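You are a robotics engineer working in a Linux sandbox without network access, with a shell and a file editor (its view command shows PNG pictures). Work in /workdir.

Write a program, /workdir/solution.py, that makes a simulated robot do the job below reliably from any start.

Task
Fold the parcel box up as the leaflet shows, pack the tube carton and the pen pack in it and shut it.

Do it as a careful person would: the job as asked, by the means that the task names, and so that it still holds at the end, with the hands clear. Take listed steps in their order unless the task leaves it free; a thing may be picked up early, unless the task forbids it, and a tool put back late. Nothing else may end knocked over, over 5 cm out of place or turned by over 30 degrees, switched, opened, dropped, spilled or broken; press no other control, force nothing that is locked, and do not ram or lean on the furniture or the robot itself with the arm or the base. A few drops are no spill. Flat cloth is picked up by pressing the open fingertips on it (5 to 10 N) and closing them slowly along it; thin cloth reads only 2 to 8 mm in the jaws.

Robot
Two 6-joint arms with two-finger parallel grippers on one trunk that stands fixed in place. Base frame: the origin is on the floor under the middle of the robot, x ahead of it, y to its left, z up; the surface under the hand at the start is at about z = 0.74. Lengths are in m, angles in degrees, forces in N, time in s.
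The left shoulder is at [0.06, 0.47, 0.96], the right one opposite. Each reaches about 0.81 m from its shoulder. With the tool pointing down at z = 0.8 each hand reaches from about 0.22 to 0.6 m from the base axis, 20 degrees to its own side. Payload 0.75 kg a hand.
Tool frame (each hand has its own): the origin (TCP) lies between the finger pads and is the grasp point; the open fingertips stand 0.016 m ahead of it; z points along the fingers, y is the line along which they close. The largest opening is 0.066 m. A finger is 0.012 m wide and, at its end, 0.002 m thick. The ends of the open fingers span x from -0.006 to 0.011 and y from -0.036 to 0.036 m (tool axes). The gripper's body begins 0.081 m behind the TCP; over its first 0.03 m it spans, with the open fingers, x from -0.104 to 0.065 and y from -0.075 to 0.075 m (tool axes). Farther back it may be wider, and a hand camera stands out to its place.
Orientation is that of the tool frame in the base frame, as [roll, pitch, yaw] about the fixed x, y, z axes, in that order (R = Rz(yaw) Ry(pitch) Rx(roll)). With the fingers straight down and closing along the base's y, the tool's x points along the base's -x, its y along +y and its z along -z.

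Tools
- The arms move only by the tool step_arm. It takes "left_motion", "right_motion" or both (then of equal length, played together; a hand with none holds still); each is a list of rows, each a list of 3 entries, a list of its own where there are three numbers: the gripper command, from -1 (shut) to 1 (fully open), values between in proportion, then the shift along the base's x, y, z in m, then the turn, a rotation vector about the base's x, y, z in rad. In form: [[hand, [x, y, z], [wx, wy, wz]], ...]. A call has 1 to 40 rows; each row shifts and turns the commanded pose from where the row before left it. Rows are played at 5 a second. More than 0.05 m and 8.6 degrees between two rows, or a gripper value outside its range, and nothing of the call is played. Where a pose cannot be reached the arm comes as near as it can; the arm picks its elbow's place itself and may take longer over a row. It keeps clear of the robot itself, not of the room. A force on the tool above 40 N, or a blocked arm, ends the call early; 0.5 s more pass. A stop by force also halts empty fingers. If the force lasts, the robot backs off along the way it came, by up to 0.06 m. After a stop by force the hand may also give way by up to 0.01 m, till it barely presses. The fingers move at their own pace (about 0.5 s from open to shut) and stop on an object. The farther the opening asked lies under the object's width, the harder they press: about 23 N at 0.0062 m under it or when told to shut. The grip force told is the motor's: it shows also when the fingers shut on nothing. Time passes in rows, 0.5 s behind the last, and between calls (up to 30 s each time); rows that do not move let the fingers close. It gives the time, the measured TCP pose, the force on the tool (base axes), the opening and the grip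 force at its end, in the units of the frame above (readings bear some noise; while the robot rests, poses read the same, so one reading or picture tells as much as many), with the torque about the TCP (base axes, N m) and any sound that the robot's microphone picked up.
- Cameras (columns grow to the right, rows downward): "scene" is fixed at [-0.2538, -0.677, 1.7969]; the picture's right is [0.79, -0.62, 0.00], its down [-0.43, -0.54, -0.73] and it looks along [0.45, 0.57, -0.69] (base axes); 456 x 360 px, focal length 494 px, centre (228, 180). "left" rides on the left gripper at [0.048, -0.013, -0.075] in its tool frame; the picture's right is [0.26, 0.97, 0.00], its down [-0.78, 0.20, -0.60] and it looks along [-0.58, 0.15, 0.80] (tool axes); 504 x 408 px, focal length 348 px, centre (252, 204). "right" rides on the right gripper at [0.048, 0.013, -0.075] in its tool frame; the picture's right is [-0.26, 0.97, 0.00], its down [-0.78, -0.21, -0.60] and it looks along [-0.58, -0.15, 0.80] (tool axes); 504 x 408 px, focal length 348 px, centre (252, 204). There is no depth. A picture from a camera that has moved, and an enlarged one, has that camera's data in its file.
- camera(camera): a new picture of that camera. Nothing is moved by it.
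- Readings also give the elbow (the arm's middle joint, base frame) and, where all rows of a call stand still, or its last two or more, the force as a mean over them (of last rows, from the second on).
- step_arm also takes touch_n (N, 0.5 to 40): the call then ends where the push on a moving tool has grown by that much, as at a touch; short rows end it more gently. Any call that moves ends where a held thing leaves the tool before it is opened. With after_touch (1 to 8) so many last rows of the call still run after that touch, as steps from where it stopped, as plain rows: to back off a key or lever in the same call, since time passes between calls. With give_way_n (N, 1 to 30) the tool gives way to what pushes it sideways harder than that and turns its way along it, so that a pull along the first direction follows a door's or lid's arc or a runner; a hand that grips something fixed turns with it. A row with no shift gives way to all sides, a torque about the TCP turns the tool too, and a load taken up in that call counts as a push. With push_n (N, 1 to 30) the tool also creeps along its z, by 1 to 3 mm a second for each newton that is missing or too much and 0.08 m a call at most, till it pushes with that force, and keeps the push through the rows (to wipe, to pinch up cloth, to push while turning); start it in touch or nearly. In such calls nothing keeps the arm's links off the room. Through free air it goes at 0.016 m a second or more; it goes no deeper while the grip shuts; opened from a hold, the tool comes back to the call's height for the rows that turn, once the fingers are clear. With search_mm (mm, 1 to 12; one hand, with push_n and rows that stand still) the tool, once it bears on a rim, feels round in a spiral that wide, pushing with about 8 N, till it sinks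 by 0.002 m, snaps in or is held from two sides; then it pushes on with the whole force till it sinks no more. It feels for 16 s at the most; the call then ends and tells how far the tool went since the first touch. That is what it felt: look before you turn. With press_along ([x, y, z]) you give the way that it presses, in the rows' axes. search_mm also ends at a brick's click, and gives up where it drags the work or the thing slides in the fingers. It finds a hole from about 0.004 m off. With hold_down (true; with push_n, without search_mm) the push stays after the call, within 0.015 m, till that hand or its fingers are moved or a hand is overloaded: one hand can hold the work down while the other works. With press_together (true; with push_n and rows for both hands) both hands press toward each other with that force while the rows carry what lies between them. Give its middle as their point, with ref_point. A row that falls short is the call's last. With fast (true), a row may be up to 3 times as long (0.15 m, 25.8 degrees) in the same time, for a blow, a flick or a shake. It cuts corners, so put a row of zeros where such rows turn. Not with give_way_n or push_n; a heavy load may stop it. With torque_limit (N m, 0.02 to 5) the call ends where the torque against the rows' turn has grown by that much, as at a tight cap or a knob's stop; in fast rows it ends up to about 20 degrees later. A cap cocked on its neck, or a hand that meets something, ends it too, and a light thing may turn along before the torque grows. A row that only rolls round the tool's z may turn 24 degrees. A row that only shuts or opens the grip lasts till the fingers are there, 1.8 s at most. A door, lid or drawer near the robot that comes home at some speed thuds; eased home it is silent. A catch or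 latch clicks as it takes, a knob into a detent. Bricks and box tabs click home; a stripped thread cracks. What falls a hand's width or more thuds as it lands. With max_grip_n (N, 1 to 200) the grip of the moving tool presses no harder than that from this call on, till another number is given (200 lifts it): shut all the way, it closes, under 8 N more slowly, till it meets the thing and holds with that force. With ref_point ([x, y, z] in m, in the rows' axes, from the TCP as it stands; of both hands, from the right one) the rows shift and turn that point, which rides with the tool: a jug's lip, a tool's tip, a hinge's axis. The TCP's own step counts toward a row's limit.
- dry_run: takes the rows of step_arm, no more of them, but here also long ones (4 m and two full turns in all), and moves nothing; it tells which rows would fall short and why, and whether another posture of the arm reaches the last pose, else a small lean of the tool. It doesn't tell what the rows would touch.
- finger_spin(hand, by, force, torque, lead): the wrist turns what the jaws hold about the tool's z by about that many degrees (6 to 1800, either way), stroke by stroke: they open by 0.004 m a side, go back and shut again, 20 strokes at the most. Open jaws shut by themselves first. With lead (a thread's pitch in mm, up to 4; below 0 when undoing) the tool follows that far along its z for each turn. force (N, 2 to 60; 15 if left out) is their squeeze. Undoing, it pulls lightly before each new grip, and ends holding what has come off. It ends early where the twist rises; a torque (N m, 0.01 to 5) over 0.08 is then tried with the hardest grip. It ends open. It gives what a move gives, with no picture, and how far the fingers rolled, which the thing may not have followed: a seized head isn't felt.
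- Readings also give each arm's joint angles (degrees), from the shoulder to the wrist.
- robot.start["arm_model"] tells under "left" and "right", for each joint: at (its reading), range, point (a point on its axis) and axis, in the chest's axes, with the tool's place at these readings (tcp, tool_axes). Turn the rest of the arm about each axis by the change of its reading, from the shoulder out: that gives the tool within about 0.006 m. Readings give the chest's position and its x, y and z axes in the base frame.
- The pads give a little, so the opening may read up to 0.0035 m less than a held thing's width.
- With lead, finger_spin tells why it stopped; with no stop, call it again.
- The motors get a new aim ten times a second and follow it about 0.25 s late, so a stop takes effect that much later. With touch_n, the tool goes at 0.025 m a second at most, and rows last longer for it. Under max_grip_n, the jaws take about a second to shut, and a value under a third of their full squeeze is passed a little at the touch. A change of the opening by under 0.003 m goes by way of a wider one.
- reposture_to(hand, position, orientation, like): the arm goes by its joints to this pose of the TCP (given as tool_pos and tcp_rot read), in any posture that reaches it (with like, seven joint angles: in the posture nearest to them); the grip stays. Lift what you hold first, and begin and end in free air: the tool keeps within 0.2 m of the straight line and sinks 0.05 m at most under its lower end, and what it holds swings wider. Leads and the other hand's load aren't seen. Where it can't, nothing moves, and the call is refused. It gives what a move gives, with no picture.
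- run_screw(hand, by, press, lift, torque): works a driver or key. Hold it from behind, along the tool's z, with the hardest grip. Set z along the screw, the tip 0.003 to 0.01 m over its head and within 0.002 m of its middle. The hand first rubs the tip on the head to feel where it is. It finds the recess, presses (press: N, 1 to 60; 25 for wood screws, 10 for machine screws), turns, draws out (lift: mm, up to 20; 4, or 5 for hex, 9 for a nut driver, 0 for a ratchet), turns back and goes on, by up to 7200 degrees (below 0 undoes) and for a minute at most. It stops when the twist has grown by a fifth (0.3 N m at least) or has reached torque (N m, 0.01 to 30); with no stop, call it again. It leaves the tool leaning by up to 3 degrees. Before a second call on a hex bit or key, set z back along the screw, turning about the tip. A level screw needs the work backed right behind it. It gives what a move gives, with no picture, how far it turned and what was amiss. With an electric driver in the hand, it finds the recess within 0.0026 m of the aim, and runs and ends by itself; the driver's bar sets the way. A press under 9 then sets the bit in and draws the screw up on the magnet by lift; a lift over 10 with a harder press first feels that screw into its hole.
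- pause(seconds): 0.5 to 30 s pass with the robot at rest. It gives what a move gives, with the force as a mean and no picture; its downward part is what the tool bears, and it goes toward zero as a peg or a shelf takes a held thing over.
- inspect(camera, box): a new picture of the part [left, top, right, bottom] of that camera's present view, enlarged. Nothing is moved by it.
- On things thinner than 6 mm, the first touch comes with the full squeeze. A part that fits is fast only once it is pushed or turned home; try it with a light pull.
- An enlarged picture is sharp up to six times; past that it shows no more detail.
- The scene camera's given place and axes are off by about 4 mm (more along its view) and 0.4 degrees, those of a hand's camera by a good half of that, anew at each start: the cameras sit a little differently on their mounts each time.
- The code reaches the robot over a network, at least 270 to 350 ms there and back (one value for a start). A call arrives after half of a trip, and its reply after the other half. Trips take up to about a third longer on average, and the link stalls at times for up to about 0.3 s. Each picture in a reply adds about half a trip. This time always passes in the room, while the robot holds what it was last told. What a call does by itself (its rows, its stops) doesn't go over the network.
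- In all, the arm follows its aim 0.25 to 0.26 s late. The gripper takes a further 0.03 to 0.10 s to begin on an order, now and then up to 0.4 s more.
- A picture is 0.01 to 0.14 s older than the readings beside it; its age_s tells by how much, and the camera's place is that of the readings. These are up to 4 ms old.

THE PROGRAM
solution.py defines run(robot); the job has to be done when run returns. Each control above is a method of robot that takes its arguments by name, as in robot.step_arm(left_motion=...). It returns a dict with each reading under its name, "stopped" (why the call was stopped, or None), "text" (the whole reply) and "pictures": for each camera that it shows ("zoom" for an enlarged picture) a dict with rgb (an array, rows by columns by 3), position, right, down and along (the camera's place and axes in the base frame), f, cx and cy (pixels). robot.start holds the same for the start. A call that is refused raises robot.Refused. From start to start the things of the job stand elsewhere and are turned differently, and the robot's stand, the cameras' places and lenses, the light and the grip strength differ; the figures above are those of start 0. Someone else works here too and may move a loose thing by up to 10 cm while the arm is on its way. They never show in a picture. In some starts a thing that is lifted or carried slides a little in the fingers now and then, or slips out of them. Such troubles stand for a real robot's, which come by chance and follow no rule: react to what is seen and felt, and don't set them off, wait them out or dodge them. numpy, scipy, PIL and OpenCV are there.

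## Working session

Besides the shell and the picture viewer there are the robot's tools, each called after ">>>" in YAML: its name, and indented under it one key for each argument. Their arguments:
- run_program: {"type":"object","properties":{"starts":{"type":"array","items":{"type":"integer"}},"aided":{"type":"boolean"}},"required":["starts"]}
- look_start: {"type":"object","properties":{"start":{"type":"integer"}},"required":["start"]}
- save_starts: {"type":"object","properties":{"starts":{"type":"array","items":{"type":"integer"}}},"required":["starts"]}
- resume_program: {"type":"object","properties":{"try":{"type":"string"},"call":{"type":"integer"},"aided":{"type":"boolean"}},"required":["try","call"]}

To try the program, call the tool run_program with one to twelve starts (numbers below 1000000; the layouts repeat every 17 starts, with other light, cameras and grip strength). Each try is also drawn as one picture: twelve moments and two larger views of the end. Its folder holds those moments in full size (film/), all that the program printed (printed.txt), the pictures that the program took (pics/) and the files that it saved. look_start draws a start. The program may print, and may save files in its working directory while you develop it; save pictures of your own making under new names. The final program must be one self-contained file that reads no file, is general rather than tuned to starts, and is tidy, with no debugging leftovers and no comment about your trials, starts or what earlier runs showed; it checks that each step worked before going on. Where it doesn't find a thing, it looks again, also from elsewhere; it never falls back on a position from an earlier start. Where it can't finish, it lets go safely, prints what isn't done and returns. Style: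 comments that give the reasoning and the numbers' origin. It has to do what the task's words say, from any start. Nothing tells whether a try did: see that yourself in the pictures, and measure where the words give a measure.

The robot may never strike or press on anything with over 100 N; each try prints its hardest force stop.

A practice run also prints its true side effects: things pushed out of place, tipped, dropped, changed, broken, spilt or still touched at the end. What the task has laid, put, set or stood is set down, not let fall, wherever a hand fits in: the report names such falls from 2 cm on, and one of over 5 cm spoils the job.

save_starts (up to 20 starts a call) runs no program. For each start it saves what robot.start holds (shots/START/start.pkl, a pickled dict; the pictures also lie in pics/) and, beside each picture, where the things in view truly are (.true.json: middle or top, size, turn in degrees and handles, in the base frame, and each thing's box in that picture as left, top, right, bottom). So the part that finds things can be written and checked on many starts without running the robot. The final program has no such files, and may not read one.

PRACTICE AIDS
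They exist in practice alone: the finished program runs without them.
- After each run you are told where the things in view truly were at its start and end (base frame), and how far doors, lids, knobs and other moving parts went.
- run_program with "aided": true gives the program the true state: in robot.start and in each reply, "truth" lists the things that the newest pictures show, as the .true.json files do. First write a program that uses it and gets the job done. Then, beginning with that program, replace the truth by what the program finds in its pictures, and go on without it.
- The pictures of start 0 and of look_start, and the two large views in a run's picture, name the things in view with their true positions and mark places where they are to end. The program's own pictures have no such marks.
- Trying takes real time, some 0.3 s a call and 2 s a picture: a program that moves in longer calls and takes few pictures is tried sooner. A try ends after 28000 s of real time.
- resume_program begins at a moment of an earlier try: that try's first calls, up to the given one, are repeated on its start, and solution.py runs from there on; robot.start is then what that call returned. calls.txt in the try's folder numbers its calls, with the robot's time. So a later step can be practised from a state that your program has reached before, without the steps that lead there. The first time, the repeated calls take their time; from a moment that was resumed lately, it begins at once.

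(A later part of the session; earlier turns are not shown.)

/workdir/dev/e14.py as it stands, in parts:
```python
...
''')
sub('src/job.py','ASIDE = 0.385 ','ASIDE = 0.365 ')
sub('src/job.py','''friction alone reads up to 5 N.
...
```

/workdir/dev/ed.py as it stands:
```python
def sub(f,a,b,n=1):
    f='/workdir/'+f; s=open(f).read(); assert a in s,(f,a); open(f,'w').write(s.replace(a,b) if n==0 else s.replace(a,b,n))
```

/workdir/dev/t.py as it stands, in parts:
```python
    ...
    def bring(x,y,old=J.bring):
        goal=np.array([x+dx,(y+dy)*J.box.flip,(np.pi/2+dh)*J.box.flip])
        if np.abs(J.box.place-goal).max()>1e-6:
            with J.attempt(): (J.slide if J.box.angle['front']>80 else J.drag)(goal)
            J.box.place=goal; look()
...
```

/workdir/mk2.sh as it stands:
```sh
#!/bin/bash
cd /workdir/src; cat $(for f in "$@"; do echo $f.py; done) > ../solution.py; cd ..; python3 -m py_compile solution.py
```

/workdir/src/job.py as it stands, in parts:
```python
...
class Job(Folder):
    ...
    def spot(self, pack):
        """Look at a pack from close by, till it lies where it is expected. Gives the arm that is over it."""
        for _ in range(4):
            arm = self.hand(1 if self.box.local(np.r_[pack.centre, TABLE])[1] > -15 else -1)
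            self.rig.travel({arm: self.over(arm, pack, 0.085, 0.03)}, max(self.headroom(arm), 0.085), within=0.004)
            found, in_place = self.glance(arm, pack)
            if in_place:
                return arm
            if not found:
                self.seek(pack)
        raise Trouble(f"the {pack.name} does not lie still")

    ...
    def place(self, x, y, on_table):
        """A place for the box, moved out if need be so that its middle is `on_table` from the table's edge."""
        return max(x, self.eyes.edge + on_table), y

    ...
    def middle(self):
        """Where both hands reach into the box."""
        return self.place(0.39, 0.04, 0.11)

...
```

```bash
cd /workdir/dev; python3 t.py "[(.42,-.08,-95,.30,.008,.01,.08)]" t | tail -22 | cut -c1-200;  python3 t.py "[(.42,-.08,-95,.30,0,0,0),(.42,-.08,-95,.17,.008,.01,.08),(.42,-.08,-95,.17,.008,.01,-.08),(.42,.08,95,.30,.008,.01,.08),(.42,.08,95,.30,.005,.006,-.05),(.42,.08,95,.30,.005,-.006,-.05)]" q
```

```text
     carried tu  t=861 gap=999 low=999 reach=0.000 qm=999 q4=999 plat=999 y=0.000..0.000 {}
packing          t=874 gap=327 low=69 reach=0.596 qm=9 q4=33 plat=144 y=0.356..0.439 {}
     in box 1.0  t=882 gap=326 low=156 reach=0.461 qm=44 q4=49 plat=167 y=0.000..0.000 {}
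     picked tub  t=898 gap=349 low=69 reach=0.453 qm=44 q4=33 plat=140 y=0.354..0.441 {}
     carried tu  t=898 gap=999 low=999 reach=0.000 qm=999 q4=999 plat=999 y=0.000..0.000 {}
packing          t=911 gap=327 low=69 reach=0.596 qm=9 q4=33 plat=144 y=0.356..0.439 {}
     in box 1.0  t=919 gap=326 low=156 reach=0.461 qm=44 q4=49 plat=167 y=0.000..0.000 {}
     picked tub  t=936 gap=349 low=69 reach=0.453 qm=44 q4=33 plat=140 y=0.354..0.441 {}
     carried tu  t=936 gap=999 low=999 reach=0.000 qm=999 q4=999 plat=999 y=0.000..0.000 {}
packing          t=948 gap=327 low=69 reach=0.596 qm=9 q4=33 plat=144 y=0.356..0.439 {}
     in box 1.0  t=956 gap=326 low=156 reach=0.461 qm=44 q4=49 plat=167 y=0.000..0.000 {}
TROUBLE packing the tube carton does not lie in the box
     49          t=980 gap=78 low=42 reach=0.520 qm=25 q4=31 plat=60 y=0.000..0.000 {'R top': (3, 44), 'R inner': (4, 44), 'R near side': (0, 0), 'L lid': (0, 0)}
     taken       t=996 gap=29 low=42 reach=0.528 qm=21 q4=33 plat=60 y=0.000..0.000 {'L lid': (0, 20), 'R top': (3, 44), 'R inner': (4, 44), 'R near side': (0, 0), 'R flap': (2, 0), 'R lid': (5, 0)}
     flap in     t=1004 gap=43 low=49 reach=0.522 qm=23 q4=41 plat=180 y=0.000..0.000 {'R lid': (2, 0), 'R flap': (0, 16), 'L back': (0, 0), 'L lid': (2, 8)}
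     rolled      t=1008 gap=79 low=49 reach=0.496 qm=30 q4=38 plat=172 y=0.000..0.000 {'L back': (0, 0), 'L lid': (2, 8), 'R lid': (0, 12), 'R flap': (0, 12)}
     eased       t=1011 gap=80 low=49 reach=0.495 qm=30 q4=55 plat=174 y=0.000..0.000 {'L back': (0, 0), 'L lid': (2, 8), 'R lid': (0, 12), 'R flap': (0, 0)}
     home        t=1024 gap=88 low=49 reach=0.489 qm=30 q4=53 plat=171 y=0.000..0.000 {'L back': (0, 0), 'L lid': (2, 8), 'R lid': (0, 20), 'R flap': (3, 0)}
     top off     t=1026 gap=88 low=49 reach=0.493 qm=30 q4=53 plat=171 y=0.000..0.000 {'L back': (0, 0), 'L lid': (2, 8), 'R lid': (0, 4), 'R flap': (3, 0)}
     back off    t=1028 gap=93 low=49 reach=0.474 qm=24 q4=41 plat=184 y=0.000..0.000 {'L back': (0, 0), 'L lid': (2, 8)}
shutting t back,lid t=1028 gap=999 low=999 reach=0.000 qm=999 q4=999 plat=999 y=0.000..0.000 {}
park             t=1041 gap=126 low=91 reach=0.523 qm=32 q4=44 plat=163 y=0.000..0.000 {}
0.42 -0.08 -95 0.3 0 0 0
0.42 -0.08 -95 0.17 0.008 0.01 0.08
0.42 -0.08 -95 0.17 0.008 0.01 -0.08
0.42 0.08 95 0.3 0.008 0.01 0.08
TROUBLE packing the pen pack does not lie in the box
0.42 0.08 95 0.3 0.005 0.006 -0.05
0.42 0.08 95 0.3 0.005 -0.006 -0.05
```

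```bash
cd /workdir/dev; cat > e16.py <<'E'
from ed import sub
f='src/job.py'
sub(f,'self.place(0.39, 0.04, 0.11)','self.place(0.39, 0.025, 0.11)')
sub(f,'''        for _ in range(4):
            self.bring(*place)
''','''        for slack in 1, 0.6, 0.6, 0.6:
            self.bring(*place, slack)
''')
E
python3 e16.py; python3 t.py "[(.42,-.08,-95,.30,.008,.01,.08),(.42,-.08,-95,.30,.008,-.01,-.08),(.42,.08,95,.30,.008,.01,.08),(.42,.08,95,.17,-.008,-.01,.08),(.42,.08,95,.17,-.008,-.01,-.08),(.42,-.08,-95,.17,-.008,-.01,.08)]" q;  python3 t.py "[(.42,.08,95,.17,-.008,-.01,.08)]" | tail -5 | cut -c1-120; cd ..; ./mk2.sh core box sight calib fold job dev x1
```

```text
0.42 -0.08 -95 0.3 0.008 0.01 0.08
0.42 -0.08 -95 0.3 0.008 -0.01 -0.08
raising the near side TROUBLE the right hand cannot reach [ 0.391 -0.134  0.788]
raising the far side TROUBLE the right hand cannot reach [ 0.499 -0.1    0.768]
0.42 0.08 95 0.3 0.008 0.01 0.08
0.42 0.08 95 0.17 -0.008 -0.01 0.08
0.42 0.08 95 0.17 -0.008 -0.01 -0.08
0.42 -0.08 -95 0.17 -0.008 -0.01 0.08
folding th back  t=802 gap=75 low=27 reach=0.529 qm=24 q4=26 plat=24 y=-0.347..-0.241 {'L top': (3, 44), 'L inner': (4, 
packing          t=841 gap=326 low=69 reach=0.585 qm=14 q4=32 plat=73 y=-0.434..0.007 {}
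packing          t=882 gap=237 low=69 reach=0.584 qm=16 q4=33 plat=134 y=-0.006..0.441 {'L top': (5, 40), 'L inner': (4,
shutting t back,lid t=961 gap=29 low=42 reach=0.575 qm=24 q4=26 plat=24 y=0.000..0.000 {'L top': (3, 44), 'L inner': (4,
park             t=974 gap=126 low=91 reach=0.524 qm=36 q4=42 plat=158 y=0.000..0.000 {}
```

>>> run_program:
  starts: [3,18,23,30,31,33,32,26,29,21,24,19]
  aided: true

```text
start 3: the program ran to its end; ended at 1341 s after 514 calls; force stops 1, the hardest at 40 N; side effects: none; picture: runs/068_start3/film.png
truly, at the start (base frame, m): parcel box middle [0.365, 0.232, 0.741], turned 174.0 degrees; tube carton middle [0.404, 0.493, 0.749], turned 114.0 degrees; parcel box inside top [0.365, 0.23, 0.743], turned 174.0 degrees; pen pack middle [0.37, -0.177, 0.749], turned 34.0 degrees; parcel box lid middle [0.343, 0.03, 0.741], turned to 0.0 degrees (shut 90.0, open 0.0); parcel box lid flap middle [0.333, -0.064, 0.741], turned to 0.0 degrees (shut 90.0, open 0.0); parcel box left lid wing middle [0.446, 0.015, 0.741], turned to 0.0 degrees (shut 90.0, open 0.0); parcel box right lid wing middle [0.239, 0.038, 0.741], turned to 0.0 degrees (shut 90.0, open 0.0); parcel box back wall middle [0.353, 0.128, 0.741], turned to -0.0 degrees (shut 90.0, open 0.0); parcel box inner wall middle [0.381, 0.386, 0.741], turned to 0.0 degrees (shut 90.0, open 0.0); parcel box wall top middle [0.379, 0.361, 0.741], turned to -0.0 degrees (shut 90.0, open 0.0); parcel box left back ear middle [0.467, 0.116, 0.741], turned to 0.0 degrees (shut 90.0, open 0.0); parcel box front wall middle [0.376, 0.335, 0.741], turned to -0.0 degrees (shut 90.0, open 0.0); parcel box right back ear middle [0.24, 0.141, 0.741],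 turned to 0.0 degrees (shut 90.0, open 0.0); parcel box right front ear middle [0.263, 0.35, 0.741], turned to -0.0 degrees (shut 90.0, open 0.0); parcel box left front ear middle [0.49, 0.326, 0.741], turned to -0.0 degrees (shut 90.0, open 0.0)
truly, at the end (base frame, m): parcel box middle [0.393, 0.032, 0.741], turned -180.0 degrees; parcel box inside top [0.393, 0.03, 0.743], turned -180.0 degrees
truly, parts that move: parcel box lid turns from 90 (shut) to 0 (open) degrees: 0 at the start, -0.3 to 92.8 on the way, 92.7 at the end; parcel box lid flap turns from 90 (shut) to 0 (open) degrees: 0 at the start, 0 to 134.4 on the way, 86.8 at the end; parcel box left lid wing turns from 90 (shut) to 0 (open) degrees: 0 at the start, 0 to 172 on the way, 99.6 at the end; parcel box right lid wing turns from 90 (shut) to 0 (open) degrees: 0 at the start, 0 to 161.4 on the way, 95.5 at the end; parcel box back wall turns from 90 (shut) to 0 (open) degrees: -0 at the start, -1 to 90.6 on the way, 87.2 at the end; parcel box inner wall turns from 90 (shut) to 0 (open) degrees: 0 at the start, -0.6 to 107.4 on the way, 98.4 at the end; parcel box wall top turns from 90 (shut) to 0 (open) degrees: -0 at the start, -0 to 101.9 on the way, 80.6 at the end; parcel box left back ear turns from 90 (shut) to 0 (open) degrees: 0 at the start, -10.5 to 142 on the way, 89.3 at the end
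ALL DONE | END FW=89 WT=81 IW=98 BW=87 LID=93 FL=87 FS=89 FFE=90 FBE=89 FaW=100 NS=90 NFE=90 NBE=89 NW=96 @0.393,0.032,90

start 18: the program ran to its end; ended at 1267 s after 505 calls; force stops 0; side effects: none; picture: runs/068_start18/film.png
truly, at the start (base frame, m): parcel box middle [0.424, 0.027, 0.741], turned 172.0 degrees; tube carton middle [0.349, 0.321, 0.749], turned -64.0 degrees; parcel box inside top [0.424, 0.025, 0.743], turned 172.0 degrees; pen pack middle [0.441, -0.358, 0.749], turned 44.0 degrees; parcel box lid middle [0.398, -0.175, 0.741], turned to 0.0 degrees (shut 90.0, open 0.0); parcel box right lid wing middle [0.294, -0.164, 0.741], turned to 0.0 degrees (shut 90.0, open 0.0); parcel box lid flap middle [0.385, -0.269, 0.741], turned to 0.0 degrees (shut 90.0, open 0.0); parcel box right front ear middle [0.326, 0.148, 0.741], turned to -0.0 degrees (shut 90.0, open 0.0); parcel box back wall middle [0.411, -0.077, 0.741], turned to -0.0 degrees (shut 90.0, open 0.0); parcel box left lid wing middle [0.501, -0.191, 0.741], turned to 0.0 degrees (shut 90.0, open 0.0); parcel box right back ear middle [0.298, -0.061, 0.741], turned to 0.0 degrees (shut 90.0, open 0.0); parcel box right side middle [0.311, 0.042, 0.741], turned to 0.0 degrees (shut 90.0, open 0.0); parcel box front wall middle [0.438, 0.13, 0.741], turned to -0.0 degrees (shut 90.0, open 0.0); parcel box wall top middle [0.442, 0.156, 0.741], turned to -0.0 degrees (shut 90.0, open 0.0); parcel box inner wall middle [0.445, 0.181, 0.741], turned to 0.0 degrees (shut 90.0, open 0.0); parcel box left back ear middle [0.524, -0.091, 0.741], turned to 0.0 degrees (shut 90.0, open 0.0)
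truly, at the end (base frame, m): parcel box middle [0.396, 0.034, 0.741], turned -180.0 degrees; parcel box inside top [0.396, 0.033, 0.743], turned -180.0 degrees
truly, parts that move: parcel box lid turns from 90 (shut) to 0 (open) degrees: 0 at the start, -0.4 to 93.1 on the way, 93.1 at the end; parcel box right lid wing turns from 90 (shut) to 0 (open) degrees: 0 at the start, 0 to 163.1 on the way, 95.6 at the end; parcel box lid flap turns from 90 (shut) to 0 (open) degrees: 0 at the start, 0 to 136.1 on the way, 86.4 at the end; parcel box right front ear turns from 90 (shut) to 0 (open) degrees: -0 at the start, -36 to 144.1 on the way, 89.6 at the end; parcel box back wall turns from 90 (shut) to 0 (open) degrees: -0 at the start, -1.3 to 90.6 on the way, 87.2 at the end; parcel box left lid wing turns from 90 (shut) to 0 (open) degrees: 0 at the start, 0 to 170.8 on the way, 97.5 at the end; parcel box right back ear turns from 90 (shut) to 0 (open) degrees: 0 at the start, -27.3 to 143.4 on the way, 89.4 at the end; parcel box right side turns from 90 (shut) to 0 (open) degrees: 0 at the start, 0 to 145.9 on the way, 89.4 at the end
ALL DONE | END FW=89 WT=85 IW=94 BW=87 LID=93 FL=86 FS=89 FFE=90 FBE=89 FaW=98 NS=89 NFE=90 NBE=89 NW=96 @0.396,0.034,90

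start 23: the program ran to its end; ended at 1419 s after 562 calls; force stops 0; side effects: none; picture: runs/068_start23/film.png
truly, at the start (base frame, m): parcel box middle [0.431, 0.041, 0.741], turned 158.0 degrees; tube carton middle [0.367, 0.386, 0.749], turned 37.0 degrees; parcel box inside top [0.43, 0.04, 0.743], turned 158.0 degrees; pen pack middle [0.467, -0.343, 0.749], turned -60.0 degrees; parcel box right front ear middle [0.366, 0.183, 0.741], turned to -0.0 degrees (shut 90.0, open 0.0); parcel box lid middle [0.354, -0.147, 0.741], turned to 0.0 degrees (shut 90.0, open 0.0); parcel box inner wall middle [0.49, 0.185, 0.741], turned to 0.0 degrees (shut 90.0, open 0.0); parcel box wall top middle [0.48, 0.162, 0.741], turned to -0.0 degrees (shut 90.0, open 0.0); parcel box front wall middle [0.47, 0.138, 0.741], turned to -0.0 degrees (shut 90.0, open 0.0); parcel box right lid wing middle [0.256, -0.11, 0.741], turned to 0.0 degrees (shut 90.0, open 0.0); parcel box lid flap middle [0.318, -0.234, 0.741], turned to 0.0 degrees (shut 90.0, open 0.0); parcel box back wall middle [0.391, -0.055, 0.741], turned to -0.0 degrees (shut 90.0, open 0.0); parcel box right side middle [0.325, 0.085, 0.741], turned to 0.0 degrees (shut 90.0, open 0.0); parcel box right back ear middle [0.286, -0.012, 0.741], turned to 0.0 degrees (shut 90.0, open 0.0); parcel box left lid wing middle [0.449, -0.189, 0.741], turned to 0.0 degrees (shut 90.0, open 0.0); parcel box left back ear middle [0.497, -0.098, 0.741], turned to 0.0 degrees (shut 90.0, open 0.0)
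truly, at the end (base frame, m): parcel box middle [0.388, 0.042, 0.741], turned -180.0 degrees; parcel box inside top [0.388, 0.04, 0.743], turned -180.0 degrees
truly, parts that move: parcel box right front ear turns from 90 (shut) to 0 (open) degrees: -0 at the start, -32.5 to 143.3 on the way, 89.6 at the end; parcel box lid turns from 90 (shut) to 0 (open) degrees: 0 at the start, -0.3 to 95 on the way, 95 at the end; parcel box inner wall turns from 90 (shut) to 0 (open) degrees: 0 at the start, -0.2 to 107.2 on the way, 92.4 at the end; parcel box wall top turns from 90 (shut) to 0 (open) degrees: -0 at the start, -0 to 100.1 on the way, 86.7 at the end; parcel box front wall turns from 90 (shut) to 0 (open) degrees: -0 at the start, -0.2 to 90.5 on the way, 89.4 at the end; parcel box right lid wing turns from 90 (shut) to 0 (open) degrees: 0 at the start, 0 to 161.5 on the way, 95.4 at the end; parcel box lid flap turns from 90 (shut) to 0 (open) degrees: 0 at the start, 0 to 130.3 on the way, 84.6 at the end; parcel box back wall turns from 90 (shut) to 0 (open) degrees: -0 at the start, -1 to 90.6 on the way, 87.4 at the end
ALL DONE | END FW=89 WT=87 IW=92 BW=87 LID=95 FL=85 FS=90 FFE=90 FBE=89 FaW=98 NS=90 NFE=90 NBE=89 NW=95 @0.388,0.042,90

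start 30: the program ran to its end; ended at 1278 s after 497 calls; force stops 0; side effects: none; picture: runs/068_start30/film.png
truly, at the start (base frame, m): parcel box middle [0.415, 0.093, 0.741], turned 170.0 degrees; tube carton middle [0.453, 0.344, 0.749], turned -149.0 degrees; parcel box inside top [0.414, 0.091, 0.743], turned 170.0 degrees; pen pack middle [0.489, -0.32, 0.749], turned -141.0 degrees; parcel box lid middle [0.381, -0.107, 0.741], turned to 0.0 degrees (shut 90.0, open 0.0); parcel box right lid wing middle [0.277, -0.093, 0.741], turned to 0.0 degrees (shut 90.0, open 0.0); parcel box back wall middle [0.397, -0.01, 0.741], turned to -0.0 degrees (shut 90.0, open 0.0); parcel box lid flap middle [0.365, -0.2, 0.741], turned to 0.0 degrees (shut 90.0, open 0.0); parcel box right front ear middle [0.32, 0.217, 0.741], turned to -0.0 degrees (shut 90.0, open 0.0); parcel box left lid wing middle [0.483, -0.128, 0.741], turned to 0.0 degrees (shut 90.0, open 0.0); parcel box front wall middle [0.432, 0.196, 0.741], turned to -0.0 degrees (shut 90.0, open 0.0); parcel box wall top middle [0.437, 0.221, 0.741], turned to -0.0 degrees (shut 90.0, open 0.0); parcel box inner wall middle [0.441, 0.246, 0.741], turned to 0.0 degrees (shut 90.0, open 0.0); parcel box left back ear middle [0.51, -0.028, 0.741], turned to 0.0 degrees (shut 90.0, open 0.0); parcel box left front ear middle [0.545, 0.179, 0.741], turned to -0.0 degrees (shut 90.0, open 0.0); parcel box left side middle [0.527, 0.074, 0.741], turned to 0.0 degrees (shut 90.0, open 0.0)
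truly, at the end (base frame, m): parcel box middle [0.394, 0.039, 0.741], turned -178.0 degrees; parcel box inside top [0.394, 0.037, 0.743], turned -178.0 degrees
truly, parts that move: parcel box lid turns from 90 (shut) to 0 (open) degrees: 0 at the start, -0.3 to 94.8 on the way, 94.8 at the end; parcel box right lid wing turns from 90 (shut) to 0 (open) degrees: 0 at the start, 0 to 164.9 on the way, 97.1 at the end; parcel box back wall turns from 90 (shut) to 0 (open) degrees: -0 at the start, -1 to 90.6 on the way, 87.7 at the end; parcel box lid flap turns from 90 (shut) to 0 (open) degrees: 0 at the start, 0 to 133.4 on the way, 84.9 at the end; parcel box right front ear turns from 90 (shut) to 0 (open) degrees: -0 at the start, -30.5 to 143.4 on the way, 89.6 at the end; parcel box left lid wing turns from 90 (shut) to 0 (open) degrees: 0 at the start, 0 to 172 on the way, 99 at the end; parcel box front wall turns from 90 (shut) to 0 (open) degrees: -0 at the start, -0.1 to 90.5 on the way, 89.4 at the end; parcel box wall top turns from 90 (shut) to 0 (open) degrees: -0 at the start, -0 to 105.3 on the way, 83.9 at the end
ALL DONE | END FW=89 WT=84 IW=95 BW=88 LID=95 FL=85 FS=90 FFE=90 FBE=89 FaW=99 NS=90 NFE=90 NBE=89 NW=97 @0.394,0.039,92

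start 31: the program ran to its end; ended at 1401 s after 558 calls; force stops 1, the hardest at 45 N; side effects: none; picture: runs/068_start31/film.png
truly, at the start (base frame, m): parcel box middle [0.446, 0.071, 0.741], turned 173.0 degrees; tube carton middle [0.449, 0.378, 0.749], turned -24.0 degrees; parcel box inside top [0.446, 0.069, 0.743], turned 173.0 degrees; pen pack middle [0.358, -0.326, 0.749], turned 150.0 degrees; parcel box right lid wing middle [0.318, -0.122, 0.741], turned to 0.0 degrees (shut 90.0, open 0.0); parcel box right front ear middle [0.346, 0.19, 0.741], turned to -0.0 degrees (shut 90.0, open 0.0); parcel box lid middle [0.422, -0.131, 0.741], turned to 0.0 degrees (shut 90.0, open 0.0); parcel box right back ear middle [0.321, -0.019, 0.741], turned to 0.0 degrees (shut 90.0, open 0.0); parcel box wall top middle [0.462, 0.2, 0.741], turned to -0.0 degrees (shut 90.0, open 0.0); parcel box front wall middle [0.459, 0.174, 0.741], turned to -0.0 degrees (shut 90.0, open 0.0); parcel box back wall middle [0.434, -0.033, 0.741], turned to -0.0 degrees (shut 90.0, open 0.0); parcel box inner wall middle [0.465, 0.225, 0.741], turned to 0.0 degrees (shut 90.0, open 0.0); parcel box lid flap middle [0.411, -0.225, 0.741], turned to 0.0 degrees (shut 90.0, open 0.0); parcel box right side middle [0.333, 0.084, 0.741], turned to 0.0 degrees (shut 90.0, open 0.0); parcel box left lid wing middle [0.525, -0.147, 0.741], turned to 0.0 degrees (shut 90.0, open 0.0); parcel box left front ear middle [0.572, 0.163, 0.741], turned to -0.0 degrees (shut 90.0, open 0.0)
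truly, at the end (base frame, m): parcel box middle [0.394, 0.038, 0.741], turned -180.0 degrees
truly, parts that move: parcel box right lid wing turns from 90 (shut) to 0 (open) degrees: 0 at the start, 0 to 159.8 on the way, 94.2 at the end; parcel box right front ear turns from 90 (shut) to 0 (open) degrees: -0 at the start, -33.7 to 143 on the way, 89.6 at the end; parcel box lid turns from 90 (shut) to 0 (open) degrees: 0 at the start, -0.3 to 92 on the way, 91.2 at the end; parcel box right back ear turns from 90 (shut) to 0 (open) degrees: 0 at the start, -16.3 to 143.9 on the way, 89.3 at the end; parcel box wall top turns from 90 (shut) to 0 (open) degrees: -0 at the start, -0 to 102.9 on the way, 88.8 at the end; parcel box front wall turns from 90 (shut) to 0 (open) degrees: -0 at the start, -0.2 to 90 on the way, 89.3 at the end; parcel box back wall turns from 90 (shut) to 0 (open) degrees: -0 at the start, -0.6 to 90.6 on the way, 87.1 at the end; parcel box inner wall turns from 90 (shut) to 0 (open) degrees: 0 at the start, 0 to 105.7 on the way, 90.3 at the end
ALL DONE | END FW=89 WT=89 IW=90 BW=87 LID=91 FL=88 FS=89 FFE=90 FBE=89 FaW=99 NS=90 NFE=90 NBE=89 NW=94 @0.394,0.038,90

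start 33: the program ran to its end; ended at 1260 s after 476 calls; force stops 0; side effects: none; picture: runs/068_start33/film.png
truly, at the start (base frame, m): parcel box middle [0.444, -0.094, 0.741], turned -6.0 degrees; tube carton middle [0.354, 0.364, 0.749], turned -139.0 degrees; parcel box inside top [0.445, -0.092, 0.743], turned -6.0 degrees; pen pack middle [0.421, -0.434, 0.749], turned -175.0 degrees; parcel box left lid wing middle [0.362, 0.122, 0.741], turned to 0.0 degrees (shut 90.0, open 0.0); parcel box left back ear middle [0.342, 0.021, 0.741], turned to 0.0 degrees (shut 90.0, open 0.0); parcel box lid middle [0.466, 0.108, 0.741], turned to 0.0 degrees (shut 90.0, open 0.0); parcel box back wall middle [0.455, 0.01, 0.741], turned to -0.0 degrees (shut 90.0, open 0.0); parcel box left side middle [0.331, -0.082, 0.741], turned to 0.0 degrees (shut 90.0, open 0.0); parcel box lid flap middle [0.475, 0.202, 0.741], turned to 0.0 degrees (shut 90.0, open 0.0); parcel box left front ear middle [0.32, -0.188, 0.741], turned to -0.0 degrees (shut 90.0, open 0.0); parcel box wall top middle [0.431, -0.223, 0.741], turned to -0.0 degrees (shut 90.0, open 0.0); parcel box inner wall middle [0.428, -0.249, 0.741], turned to 0.0 degrees (shut 90.0, open 0.0); parcel box front wall middle [0.433, -0.198, 0.741], turned to -0.0 degrees (shut 90.0, open 0.0); parcel box right lid wing middle [0.569, 0.1, 0.741], turned to 0.0 degrees (shut 90.0, open 0.0); parcel box right back ear middle [0.568, -0.003, 0.741], turned to 0.0 degrees (shut 90.0, open 0.0)
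truly, at the end (base frame, m): parcel box front wall middle [0.395, -0.121, 0.764], turned to 89.4 degrees (shut 90.0, open 0.0)
truly, parts that move: parcel box left lid wing turns from 90 (shut) to 0 (open) degrees: 0 at the start, 0 to 157.6 on the way, 92.8 at the end; parcel box left back ear turns from 90 (shut) to 0 (open) degrees: 0 at the start, -27.9 to 143.6 on the way, 89.3 at the end; parcel box lid turns from 90 (shut) to 0 (open) degrees: 0 at the start, -1.1 to 88.9 on the way, 88.8 at the end; parcel box back wall turns from 90 (shut) to 0 (open) degrees: -0 at the start, -1.3 to 90.6 on the way, 86.8 at the end; parcel box left side turns from 90 (shut) to 0 (open) degrees: 0 at the start, 0 to 146.6 on the way, 89.3 at the end; parcel box lid flap turns from 90 (shut) to 0 (open) degrees: 0 at the start, 0 to 131.3 on the way, 89.5 at the end; parcel box left front ear turns from 90 (shut) to 0 (open) degrees: -0 at the start, -33.7 to 144.4 on the way, 89.6 at the end; parcel box wall top turns from 90 (shut) to 0 (open) degrees: -0 at the start, -0 to 101.7 on the way, 82.8 at the end
ALL DONE | END FW=89 WT=83 IW=96 BW=87 LID=89 FL=90 FS=89 FFE=90 FBE=89 FaW=97 NS=89 NFE=90 NBE=89 NW=93 @0.395,-0.039,-90

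start 32: the program ran to its end; ended at 1329 s after 517 calls; force stops 0; side effects: none; picture: runs/068_start32/film.png
truly, at the start (base frame, m): parcel box middle [0.41, -0.077, 0.741], turned 30.0 degrees; tube carton middle [0.329, 0.355, 0.749], turned -30.0 degrees; parcel box inside top [0.409, -0.075, 0.743], turned 30.0 degrees; pen pack middle [0.338, -0.344, 0.749], turned -99.0 degrees; parcel box left side middle [0.311, -0.134, 0.741], turned to 0.0 degrees (shut 90.0, open 0.0); parcel box lid middle [0.307, 0.099, 0.741], turned to 0.0 degrees (shut 90.0, open 0.0); parcel box left front ear middle [0.365, -0.226, 0.741], turned to -0.0 degrees (shut 90.0, open 0.0); parcel box right lid wing middle [0.395, 0.154, 0.741], turned to 0.0 degrees (shut 90.0, open 0.0); parcel box left back ear middle [0.259, -0.045, 0.741], turned to 0.0 degrees (shut 90.0, open 0.0); parcel box lid flap middle [0.259, 0.18, 0.741], turned to 0.0 degrees (shut 90.0, open 0.0); parcel box back wall middle [0.357, 0.013, 0.741], turned to -0.0 degrees (shut 90.0, open 0.0); parcel box front wall middle [0.462, -0.167, 0.741], turned to -0.0 degrees (shut 90.0, open 0.0); parcel box right back ear middle [0.455, 0.07, 0.741], turned to 0.0 degrees (shut 90.0, open 0.0); parcel box left lid wing middle [0.215, 0.049, 0.741], turned to 0.0 degrees (shut 90.0, open 0.0); parcel box wall top middle [0.475, -0.189, 0.741], turned to -0.0 degrees (shut 90.0, open 0.0); parcel box inner wall middle [0.488, -0.211, 0.741], turned to 0.0 degrees (shut 90.0, open 0.0)
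truly, at the end (base frame, m): parcel box wall top middle [0.386, -0.116, 0.787], turned to 89.0 degrees (shut 90.0, open 0.0); parcel box front wall middle [0.386, -0.12, 0.764], turned to 89.3 degrees (shut 90.0, open 0.0); parcel box inner wall middle [0.386, -0.112, 0.765], turned to 90.1 degrees (shut 90.0, open 0.0)
truly, parts that move: parcel box left side turns from 90 (shut) to 0 (open) degrees: 0 at the start, 0 to 147 on the way, 89.5 at the end; parcel box lid turns from 90 (shut) to 0 (open) degrees: 0 at the start, -0.5 to 93.2 on the way, 93.2 at the end; parcel box left front ear turns from 90 (shut) to 0 (open) degrees: -0 at the start, -33.7 to 144.2 on the way, 89.6 at the end; parcel box right lid wing turns from 90 (shut) to 0 (open) degrees: 0 at the start, 0 to 171.2 on the way, 98.5 at the end; parcel box left back ear turns from 90 (shut) to 0 (open) degrees: 0 at the start, -28.7 to 143 on the way, 89.5 at the end; parcel box lid flap turns from 90 (shut) to 0 (open) degrees: 0 at the start, 0 to 131.9 on the way, 86.9 at the end; parcel box back wall turns from 90 (shut) to 0 (open) degrees: -0 at the start, -1 to 90.6 on the way, 89.3 at the end; parcel box front wall turns from 90 (shut) to 0 (open) degrees: -0 at the start, -0.2 to 90 on the way, 89.3 at the end
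ALL DONE | END FW=89 WT=89 IW=90 BW=89 LID=93 FL=87 FS=89 FFE=90 FBE=90 FaW=98 NS=90 NFE=90 NBE=90 NW=94 @0.386,-0.038,-90

start 26: the program ran to its end; ended at 338 s after 139 calls; force stops 0; side effects: none; picture: runs/068_start26/film.png
truly, at the start (base frame, m): parcel box middle [0.454, 0.127, 0.741], turned 170.0 degrees; tube carton middle [0.544, 0.401, 0.749], turned -158.0 degrees; parcel box inside top [0.454, 0.125, 0.743], turned 170.0 degrees; pen pack middle [0.544, -0.262, 0.749], turned -7.0 degrees; parcel box inner wall middle [0.48, 0.28, 0.741], turned to 0.0 degrees (shut 90.0, open 0.0); parcel box right front ear middle [0.359, 0.251, 0.741], turned to -0.0 degrees (shut 90.0, open 0.0); parcel box wall top middle [0.476, 0.255, 0.741], turned to -0.0 degrees (shut 90.0, open 0.0); parcel box front wall middle [0.471, 0.23, 0.741], turned to -0.0 degrees (shut 90.0, open 0.0); parcel box right lid wing middle [0.316, -0.059, 0.741], turned to 0.0 degrees (shut 90.0, open 0.0); parcel box lid middle [0.42, -0.073, 0.741], turned to -0.0 degrees (shut 90.0, open 0.0); parcel box back wall middle [0.436, 0.024, 0.741], turned to -0.0 degrees (shut 90.0, open 0.0); parcel box left front ear middle [0.584, 0.213, 0.741], turned to -0.0 degrees (shut 90.0, open 0.0); parcel box lid flap middle [0.404, -0.167, 0.741], turned to 0.0 degrees (shut 90.0, open 0.0); parcel box left lid wing middle [0.522, -0.094, 0.741], turned to 0.0 degrees (shut 90.0, open 0.0); parcel box left side middle [0.566, 0.108, 0.741], turned to 0.0 degrees (shut 90.0, open 0.0); parcel box left back ear middle [0.549, 0.006, 0.741], turned to 0.0 degrees (shut 90.0, open 0.0)
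truly, at the end (base frame, m): parcel box middle [0.453, 0.061, 0.741], turned 178.0 degrees; tube carton middle [0.544, 0.401, 0.749], turned -158.0 degrees; parcel box inside top [0.453, 0.059, 0.743], turned 178.0 degrees; pen pack middle [0.392, -0.393, 0.749], turned 0.0 degrees; parcel box lid flap middle [0.442, -0.236, 0.742], turned to 0.3 degrees (shut 90.0, open 0.0); parcel box right front ear middle [0.343, 0.162, 0.763], turned to 49.4 degrees (shut 90.0, open 0.0); parcel box inner wall middle [0.458, 0.217, 0.742], turned to -0.0 degrees (shut 90.0, open 0.0)
truly, parts that move: parcel box inner wall turns from 90 (shut) to 0 (open) degrees: 0 at the start, 0 to 0 on the way, -0 at the end; parcel box right front ear turns from 90 (shut) to 0 (open) degrees: -0 at the start, -0 to 90.3 on the way, 49.4 at the end; parcel box wall top turns from 90 (shut) to 0 (open) degrees: -0 at the start, -0 to -0 on the way, 0 at the end; parcel box front wall turns from 90 (shut) to 0 (open) degrees: -0 at the start, -0 to 0.1 on the way, 0.1 at the end; parcel box right lid wing turns from 90 (shut) to 0 (open) degrees: 0 at the start, 0 to 0.2 on the way, 0.2 at the end; parcel box lid turns from 90 (shut) to 0 (open) degrees: -0 at the start, -0.1 to -0 on the way, -0 at the end; parcel box back wall turns from 90 (shut) to 0 (open) degrees: -0 at the start, -0 to 0.1 on the way, 0 at the end; parcel box left front ear turns from 90 (shut) to 0 (open) degrees: -0 at the start, -0 to -0 on the way, 0 at the end
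FAILED in raising the near side: the near side is at 1 degrees | END NFE=49 @0.453,0.061,88

start 29: the program ran to its end; ended at 1365 s after 534 calls; force stops 0; side effects: none; picture: runs/068_start29/film.png
truly, at the start (base frame, m): parcel box middle [0.403, 0.109, 0.741], turned 148.0 degrees; tube carton middle [0.506, 0.403, 0.749], turned -112.0 degrees; parcel box inside top [0.402, 0.108, 0.743], turned 148.0 degrees; pen pack middle [0.338, -0.331, 0.749], turned -57.0 degrees; parcel box right front ear middle [0.362, 0.26, 0.741], turned to -0.0 degrees (shut 90.0, open 0.0); parcel box right side middle [0.306, 0.169, 0.741], turned to 0.0 degrees (shut 90.0, open 0.0); parcel box wall top middle [0.471, 0.22, 0.741], turned to -0.0 degrees (shut 90.0, open 0.0); parcel box front wall middle [0.458, 0.198, 0.741], turned to -0.0 degrees (shut 90.0, open 0.0); parcel box inner wall middle [0.484, 0.242, 0.741], turned to 0.0 degrees (shut 90.0, open 0.0); parcel box lid middle [0.297, -0.064, 0.741], turned to 0.0 degrees (shut 90.0, open 0.0); parcel box lid flap middle [0.247, -0.144, 0.741], turned to 0.0 degrees (shut 90.0, open 0.0); parcel box left lid wing middle [0.384, -0.121, 0.741], turned to 0.0 degrees (shut 90.0, open 0.0); parcel box back wall middle [0.348, 0.021, 0.741], turned to -0.0 degrees (shut 90.0, open 0.0); parcel box left front ear middle [0.556, 0.141, 0.741], turned to -0.0 degrees (shut 90.0, open 0.0); parcel box left back ear middle [0.446, -0.038, 0.741], turned to 0.0 degrees (shut 90.0, open 0.0); parcel box left side middle [0.5, 0.05, 0.741], turned to 0.0 degrees (shut 90.0, open 0.0)
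truly, at the end (base frame, m): parcel box inside top [0.391, 0.041, 0.743], turned -179.0 degrees
truly, parts that move: parcel box right front ear turns from 90 (shut) to 0 (open) degrees: -0 at the start, -31.4 to 142.8 on the way, 89.6 at the end; parcel box right side turns from 90 (shut) to 0 (open) degrees: 0 at the start, 0 to 144 on the way, 89.6 at the end; parcel box wall top turns from 90 (shut) to 0 (open) degrees: -0 at the start, -0 to 106.5 on the way, 83.4 at the end; parcel box front wall turns from 90 (shut) to 0 (open) degrees: -0 at the start, -0.1 to 90.5 on the way, 89.4 at the end; parcel box inner wall turns from 90 (shut) to 0 (open) degrees: 0 at the start, -1 to 107.2 on the way, 95.6 at the end; parcel box lid turns from 90 (shut) to 0 (open) degrees: 0 at the start, -1.1 to 94.4 on the way, 94.4 at the end; parcel box lid flap turns from 90 (shut) to 0 (open) degrees: 0 at the start, 0 to 129.2 on the way, 85.4 at the end; parcel box left lid wing turns from 90 (shut) to 0 (open) degrees: 0 at the start, 0 to 172 on the way, 98.6 at the end
ALL DONE | END FW=89 WT=83 IW=96 BW=88 LID=94 FL=85 FS=90 FFE=90 FBE=90 FaW=99 NS=90 NFE=90 NBE=89 NW=96 @0.391,0.042,91

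start 21: the program ran to its end; ended at 1261 s after 488 calls; force stops 0; side effects: none; picture: runs/068_start21/film.png
truly, at the start (base frame, m): parcel box middle [0.369, 0.096, 0.741], turned 147.0 degrees; tube carton middle [0.336, 0.452, 0.749], turned -32.0 degrees; parcel box inside top [0.369, 0.094, 0.743], turned 147.0 degrees; pen pack middle [0.405, -0.34, 0.749], turned -98.0 degrees; parcel box left back ear middle [0.409, -0.053, 0.741], turned to 0.0 degrees (shut 90.0, open 0.0); parcel box back wall middle [0.313, 0.008, 0.741], turned to -0.0 degrees (shut 90.0, open 0.0); parcel box left lid wing middle [0.345, -0.134, 0.741], turned to 0.0 degrees (shut 90.0, open 0.0); parcel box lid middle [0.259, -0.075, 0.741], turned to 0.0 degrees (shut 90.0, open 0.0); parcel box left side middle [0.465, 0.034, 0.741], turned to 0.0 degrees (shut 90.0, open 0.0); parcel box lid flap middle [0.208, -0.154, 0.741], turned to 0.0 degrees (shut 90.0, open 0.0); parcel box right back ear middle [0.218, 0.071, 0.741], turned to 0.0 degrees (shut 90.0, open 0.0); parcel box inner wall middle [0.454, 0.227, 0.741], turned to 0.0 degrees (shut 90.0, open 0.0); parcel box wall top middle [0.44, 0.205, 0.741], turned to -0.0 degrees (shut 90.0, open 0.0); parcel box right front ear middle [0.332, 0.247, 0.741], turned to -0.0 degrees (shut 90.0, open 0.0); parcel box right side middle [0.274, 0.158, 0.741], turned to 0.0 degrees (shut 90.0, open 0.0); parcel box front wall middle [0.426, 0.183, 0.741], turned to -0.0 degrees (shut 90.0, open 0.0)
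truly, at the end (base frame, m): 
truly, parts that move: parcel box left back ear turns from 90 (shut) to 0 (open) degrees: 0 at the start, -13.2 to 143.3 on the way, 89.5 at the end; parcel box back wall turns from 90 (shut) to 0 (open) degrees: -0 at the start, -0.6 to 90.6 on the way, 88.5 at the end; parcel box left lid wing turns from 90 (shut) to 0 (open) degrees: 0 at the start, 0 to 172 on the way, 98.5 at the end; parcel box lid turns from 90 (shut) to 0 (open) degrees: 0 at the start, -1 to 93.9 on the way, 93.9 at the end; parcel box left side turns from 90 (shut) to 0 (open) degrees: 0 at the start, 0 to 140.8 on the way, 89.5 at the end; parcel box lid flap turns from 90 (shut) to 0 (open) degrees: 0 at the start, 0 to 132.7 on the way, 86 at the end; parcel box right back ear turns from 90 (shut) to 0 (open) degrees: 0 at the start, -40.4 to 143.6 on the way, 89.5 at the end; parcel box inner wall turns from 90 (shut) to 0 (open) degrees: 0 at the start, -0.5 to 108.3 on the way, 89.5 at the end
ALL DONE | END FW=89 WT=90 IW=90 BW=88 LID=94 FL=86 FS=90 FFE=90 FBE=90 FaW=98 NS=90 NFE=90 NBE=90 NW=97 @0.392,0.035,91

start 24: the program ran to its end; ended at 1332 s after 524 calls; force stops 0; side effects: none; picture: runs/068_start24/film.png
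truly, at the start (base frame, m): parcel box middle [0.325, 0.047, 0.741], turned -158.0 degrees; tube carton middle [0.34, 0.37, 0.749], turned -16.0 degrees; parcel box inside top [0.325, 0.045, 0.743], turned -158.0 degrees; pen pack middle [0.425, -0.402, 0.749], turned 73.0 degrees; parcel box left front ear middle [0.391, 0.188, 0.741], turned to -0.0 degrees (shut 90.0, open 0.0); parcel box left side middle [0.431, 0.089, 0.741], turned to 0.0 degrees (shut 90.0, open 0.0); parcel box front wall middle [0.286, 0.143, 0.741], turned to -0.0 degrees (shut 90.0, open 0.0); parcel box wall top middle [0.277, 0.168, 0.741], turned to -0.0 degrees (shut 90.0, open 0.0); parcel box inner wall middle [0.267, 0.191, 0.741], turned to 0.0 degrees (shut 90.0, open 0.0); parcel box left back ear middle [0.469, -0.008, 0.741], turned to 0.0 degrees (shut 90.0, open 0.0); parcel box back wall middle [0.363, -0.05, 0.741], turned to -0.0 degrees (shut 90.0, open 0.0); parcel box lid middle [0.4, -0.142, 0.741], turned to 0.0 degrees (shut 90.0, open 0.0); parcel box right back ear middle [0.257, -0.092, 0.741], turned to 0.0 degrees (shut 90.0, open 0.0); parcel box right lid wing middle [0.304, -0.184, 0.741], turned to 0.0 degrees (shut 90.0, open 0.0); parcel box right side middle [0.219, 0.004, 0.741], turned to 0.0 degrees (shut 90.0, open 0.0); parcel box lid flap middle [0.435, -0.23, 0.741], turned to 0.0 degrees (shut 90.0, open 0.0)
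truly, at the end (base frame, m): 
truly, parts that move: parcel box left front ear turns from 90 (shut) to 0 (open) degrees: -0 at the start, -54.1 to 144.6 on the way, 89.6 at the end; parcel box left side turns from 90 (shut) to 0 (open) degrees: 0 at the start, 0 to 140.9 on the way, 89.6 at the end; parcel box front wall turns from 90 (shut) to 0 (open) degrees: -0 at the start, -0.1 to 90.5 on the way, 89.3 at the end; parcel box wall top turns from 90 (shut) to 0 (open) degrees: -0 at the start, -0 to 105.1 on the way, 88.3 at the end; parcel box inner wall turns from 90 (shut) to 0 (open) degrees: 0 at the start, -1 to 108.3 on the way, 90.7 at the end; parcel box left back ear turns from 90 (shut) to 0 (open) degrees: 0 at the start, -13.5 to 142.7 on the way, 89.4 at the end; parcel box back wall turns from 90 (shut) to 0 (open) degrees: -0 at the start, -1 to 90.6 on the way, 87.9 at the end; parcel box lid turns from 90 (shut) to 0 (open) degrees: 0 at the start, -0.4 to 94.6 on the way, 94.6 at the end
ALL DONE | END FW=89 WT=88 IW=91 BW=88 LID=95 FL=85 FS=90 FFE=90 FBE=89 FaW=99 NS=90 NFE=90 NBE=89 NW=93 @0.387,0.038,90

start 19: the program ran to its end; ended at 1330 s after 513 calls; force stops 0; side effects: none; picture: runs/068_start19/film.png
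truly, at the start (base frame, m): parcel box middle [0.446, 0.064, 0.741], turned 171.0 degrees; tube carton middle [0.328, 0.384, 0.749], turned -169.0 degrees; parcel box inside top [0.446, 0.063, 0.743], turned 171.0 degrees; pen pack middle [0.369, -0.331, 0.749], turned 126.0 degrees; parcel box right lid wing middle [0.313, -0.124, 0.741], turned to 0.0 degrees (shut 90.0, open 0.0); parcel box lid middle [0.416, -0.137, 0.741], turned to 0.0 degrees (shut 90.0, open 0.0); parcel box back wall middle [0.431, -0.039, 0.741], turned to -0.0 degrees (shut 90.0, open 0.0); parcel box right front ear middle [0.349, 0.187, 0.741], turned to -0.0 degrees (shut 90.0, open 0.0); parcel box lid flap middle [0.402, -0.23, 0.741], turned to 0.0 degrees (shut 90.0, open 0.0); parcel box right side middle [0.333, 0.081, 0.741], turned to 0.0 degrees (shut 90.0, open 0.0); parcel box inner wall middle [0.469, 0.218, 0.741], turned to 0.0 degrees (shut 90.0, open 0.0); parcel box wall top middle [0.466, 0.193, 0.741], turned to -0.0 degrees (shut 90.0, open 0.0); parcel box front wall middle [0.462, 0.168, 0.741], turned to -0.0 degrees (shut 90.0, open 0.0); parcel box left lid wing middle [0.519, -0.155, 0.741], turned to 0.0 degrees (shut 90.0, open 0.0); parcel box left back ear middle [0.544, -0.055, 0.741], turned to 0.0 degrees (shut 90.0, open 0.0); parcel box left side middle [0.559, 0.047, 0.741], turned to 0.0 degrees (shut 90.0, open 0.0)
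truly, at the end (base frame, m): 
truly, parts that move: parcel box right lid wing turns from 90 (shut) to 0 (open) degrees: 0 at the start, 0 to 163.4 on the way, 96.9 at the end; parcel box lid turns from 90 (shut) to 0 (open) degrees: 0 at the start, -0.3 to 94.7 on the way, 94.7 at the end; parcel box back wall turns from 90 (shut) to 0 (open) degrees: -0 at the start, -0.9 to 90.6 on the way, 87.8 at the end; parcel box right front ear turns from 90 (shut) to 0 (open) degrees: -0 at the start, -36.4 to 143.2 on the way, 89.6 at the end; parcel box lid flap turns from 90 (shut) to 0 (open) degrees: 0 at the start, 0 to 130.6 on the way, 85 at the end; parcel box right side turns from 90 (shut) to 0 (open) degrees: 0 at the start, 0 to 145.9 on the way, 89.6 at the end; parcel box inner wall turns from 90 (shut) to 0 (open) degrees: 0 at the start, -0.5 to 108.7 on the way, 92.9 at the end; parcel box wall top turns from 90 (shut) to 0 (open) degrees: -0 at the start, -0 to 104.7 on the way, 86.1 at the end
ALL DONE | END FW=89 WT=86 IW=93 BW=88 LID=95 FL=85 FS=90 FFE=90 FBE=89 FaW=98 NS=90 NFE=90 NBE=89 NW=97 @0.400,0.035,91
```

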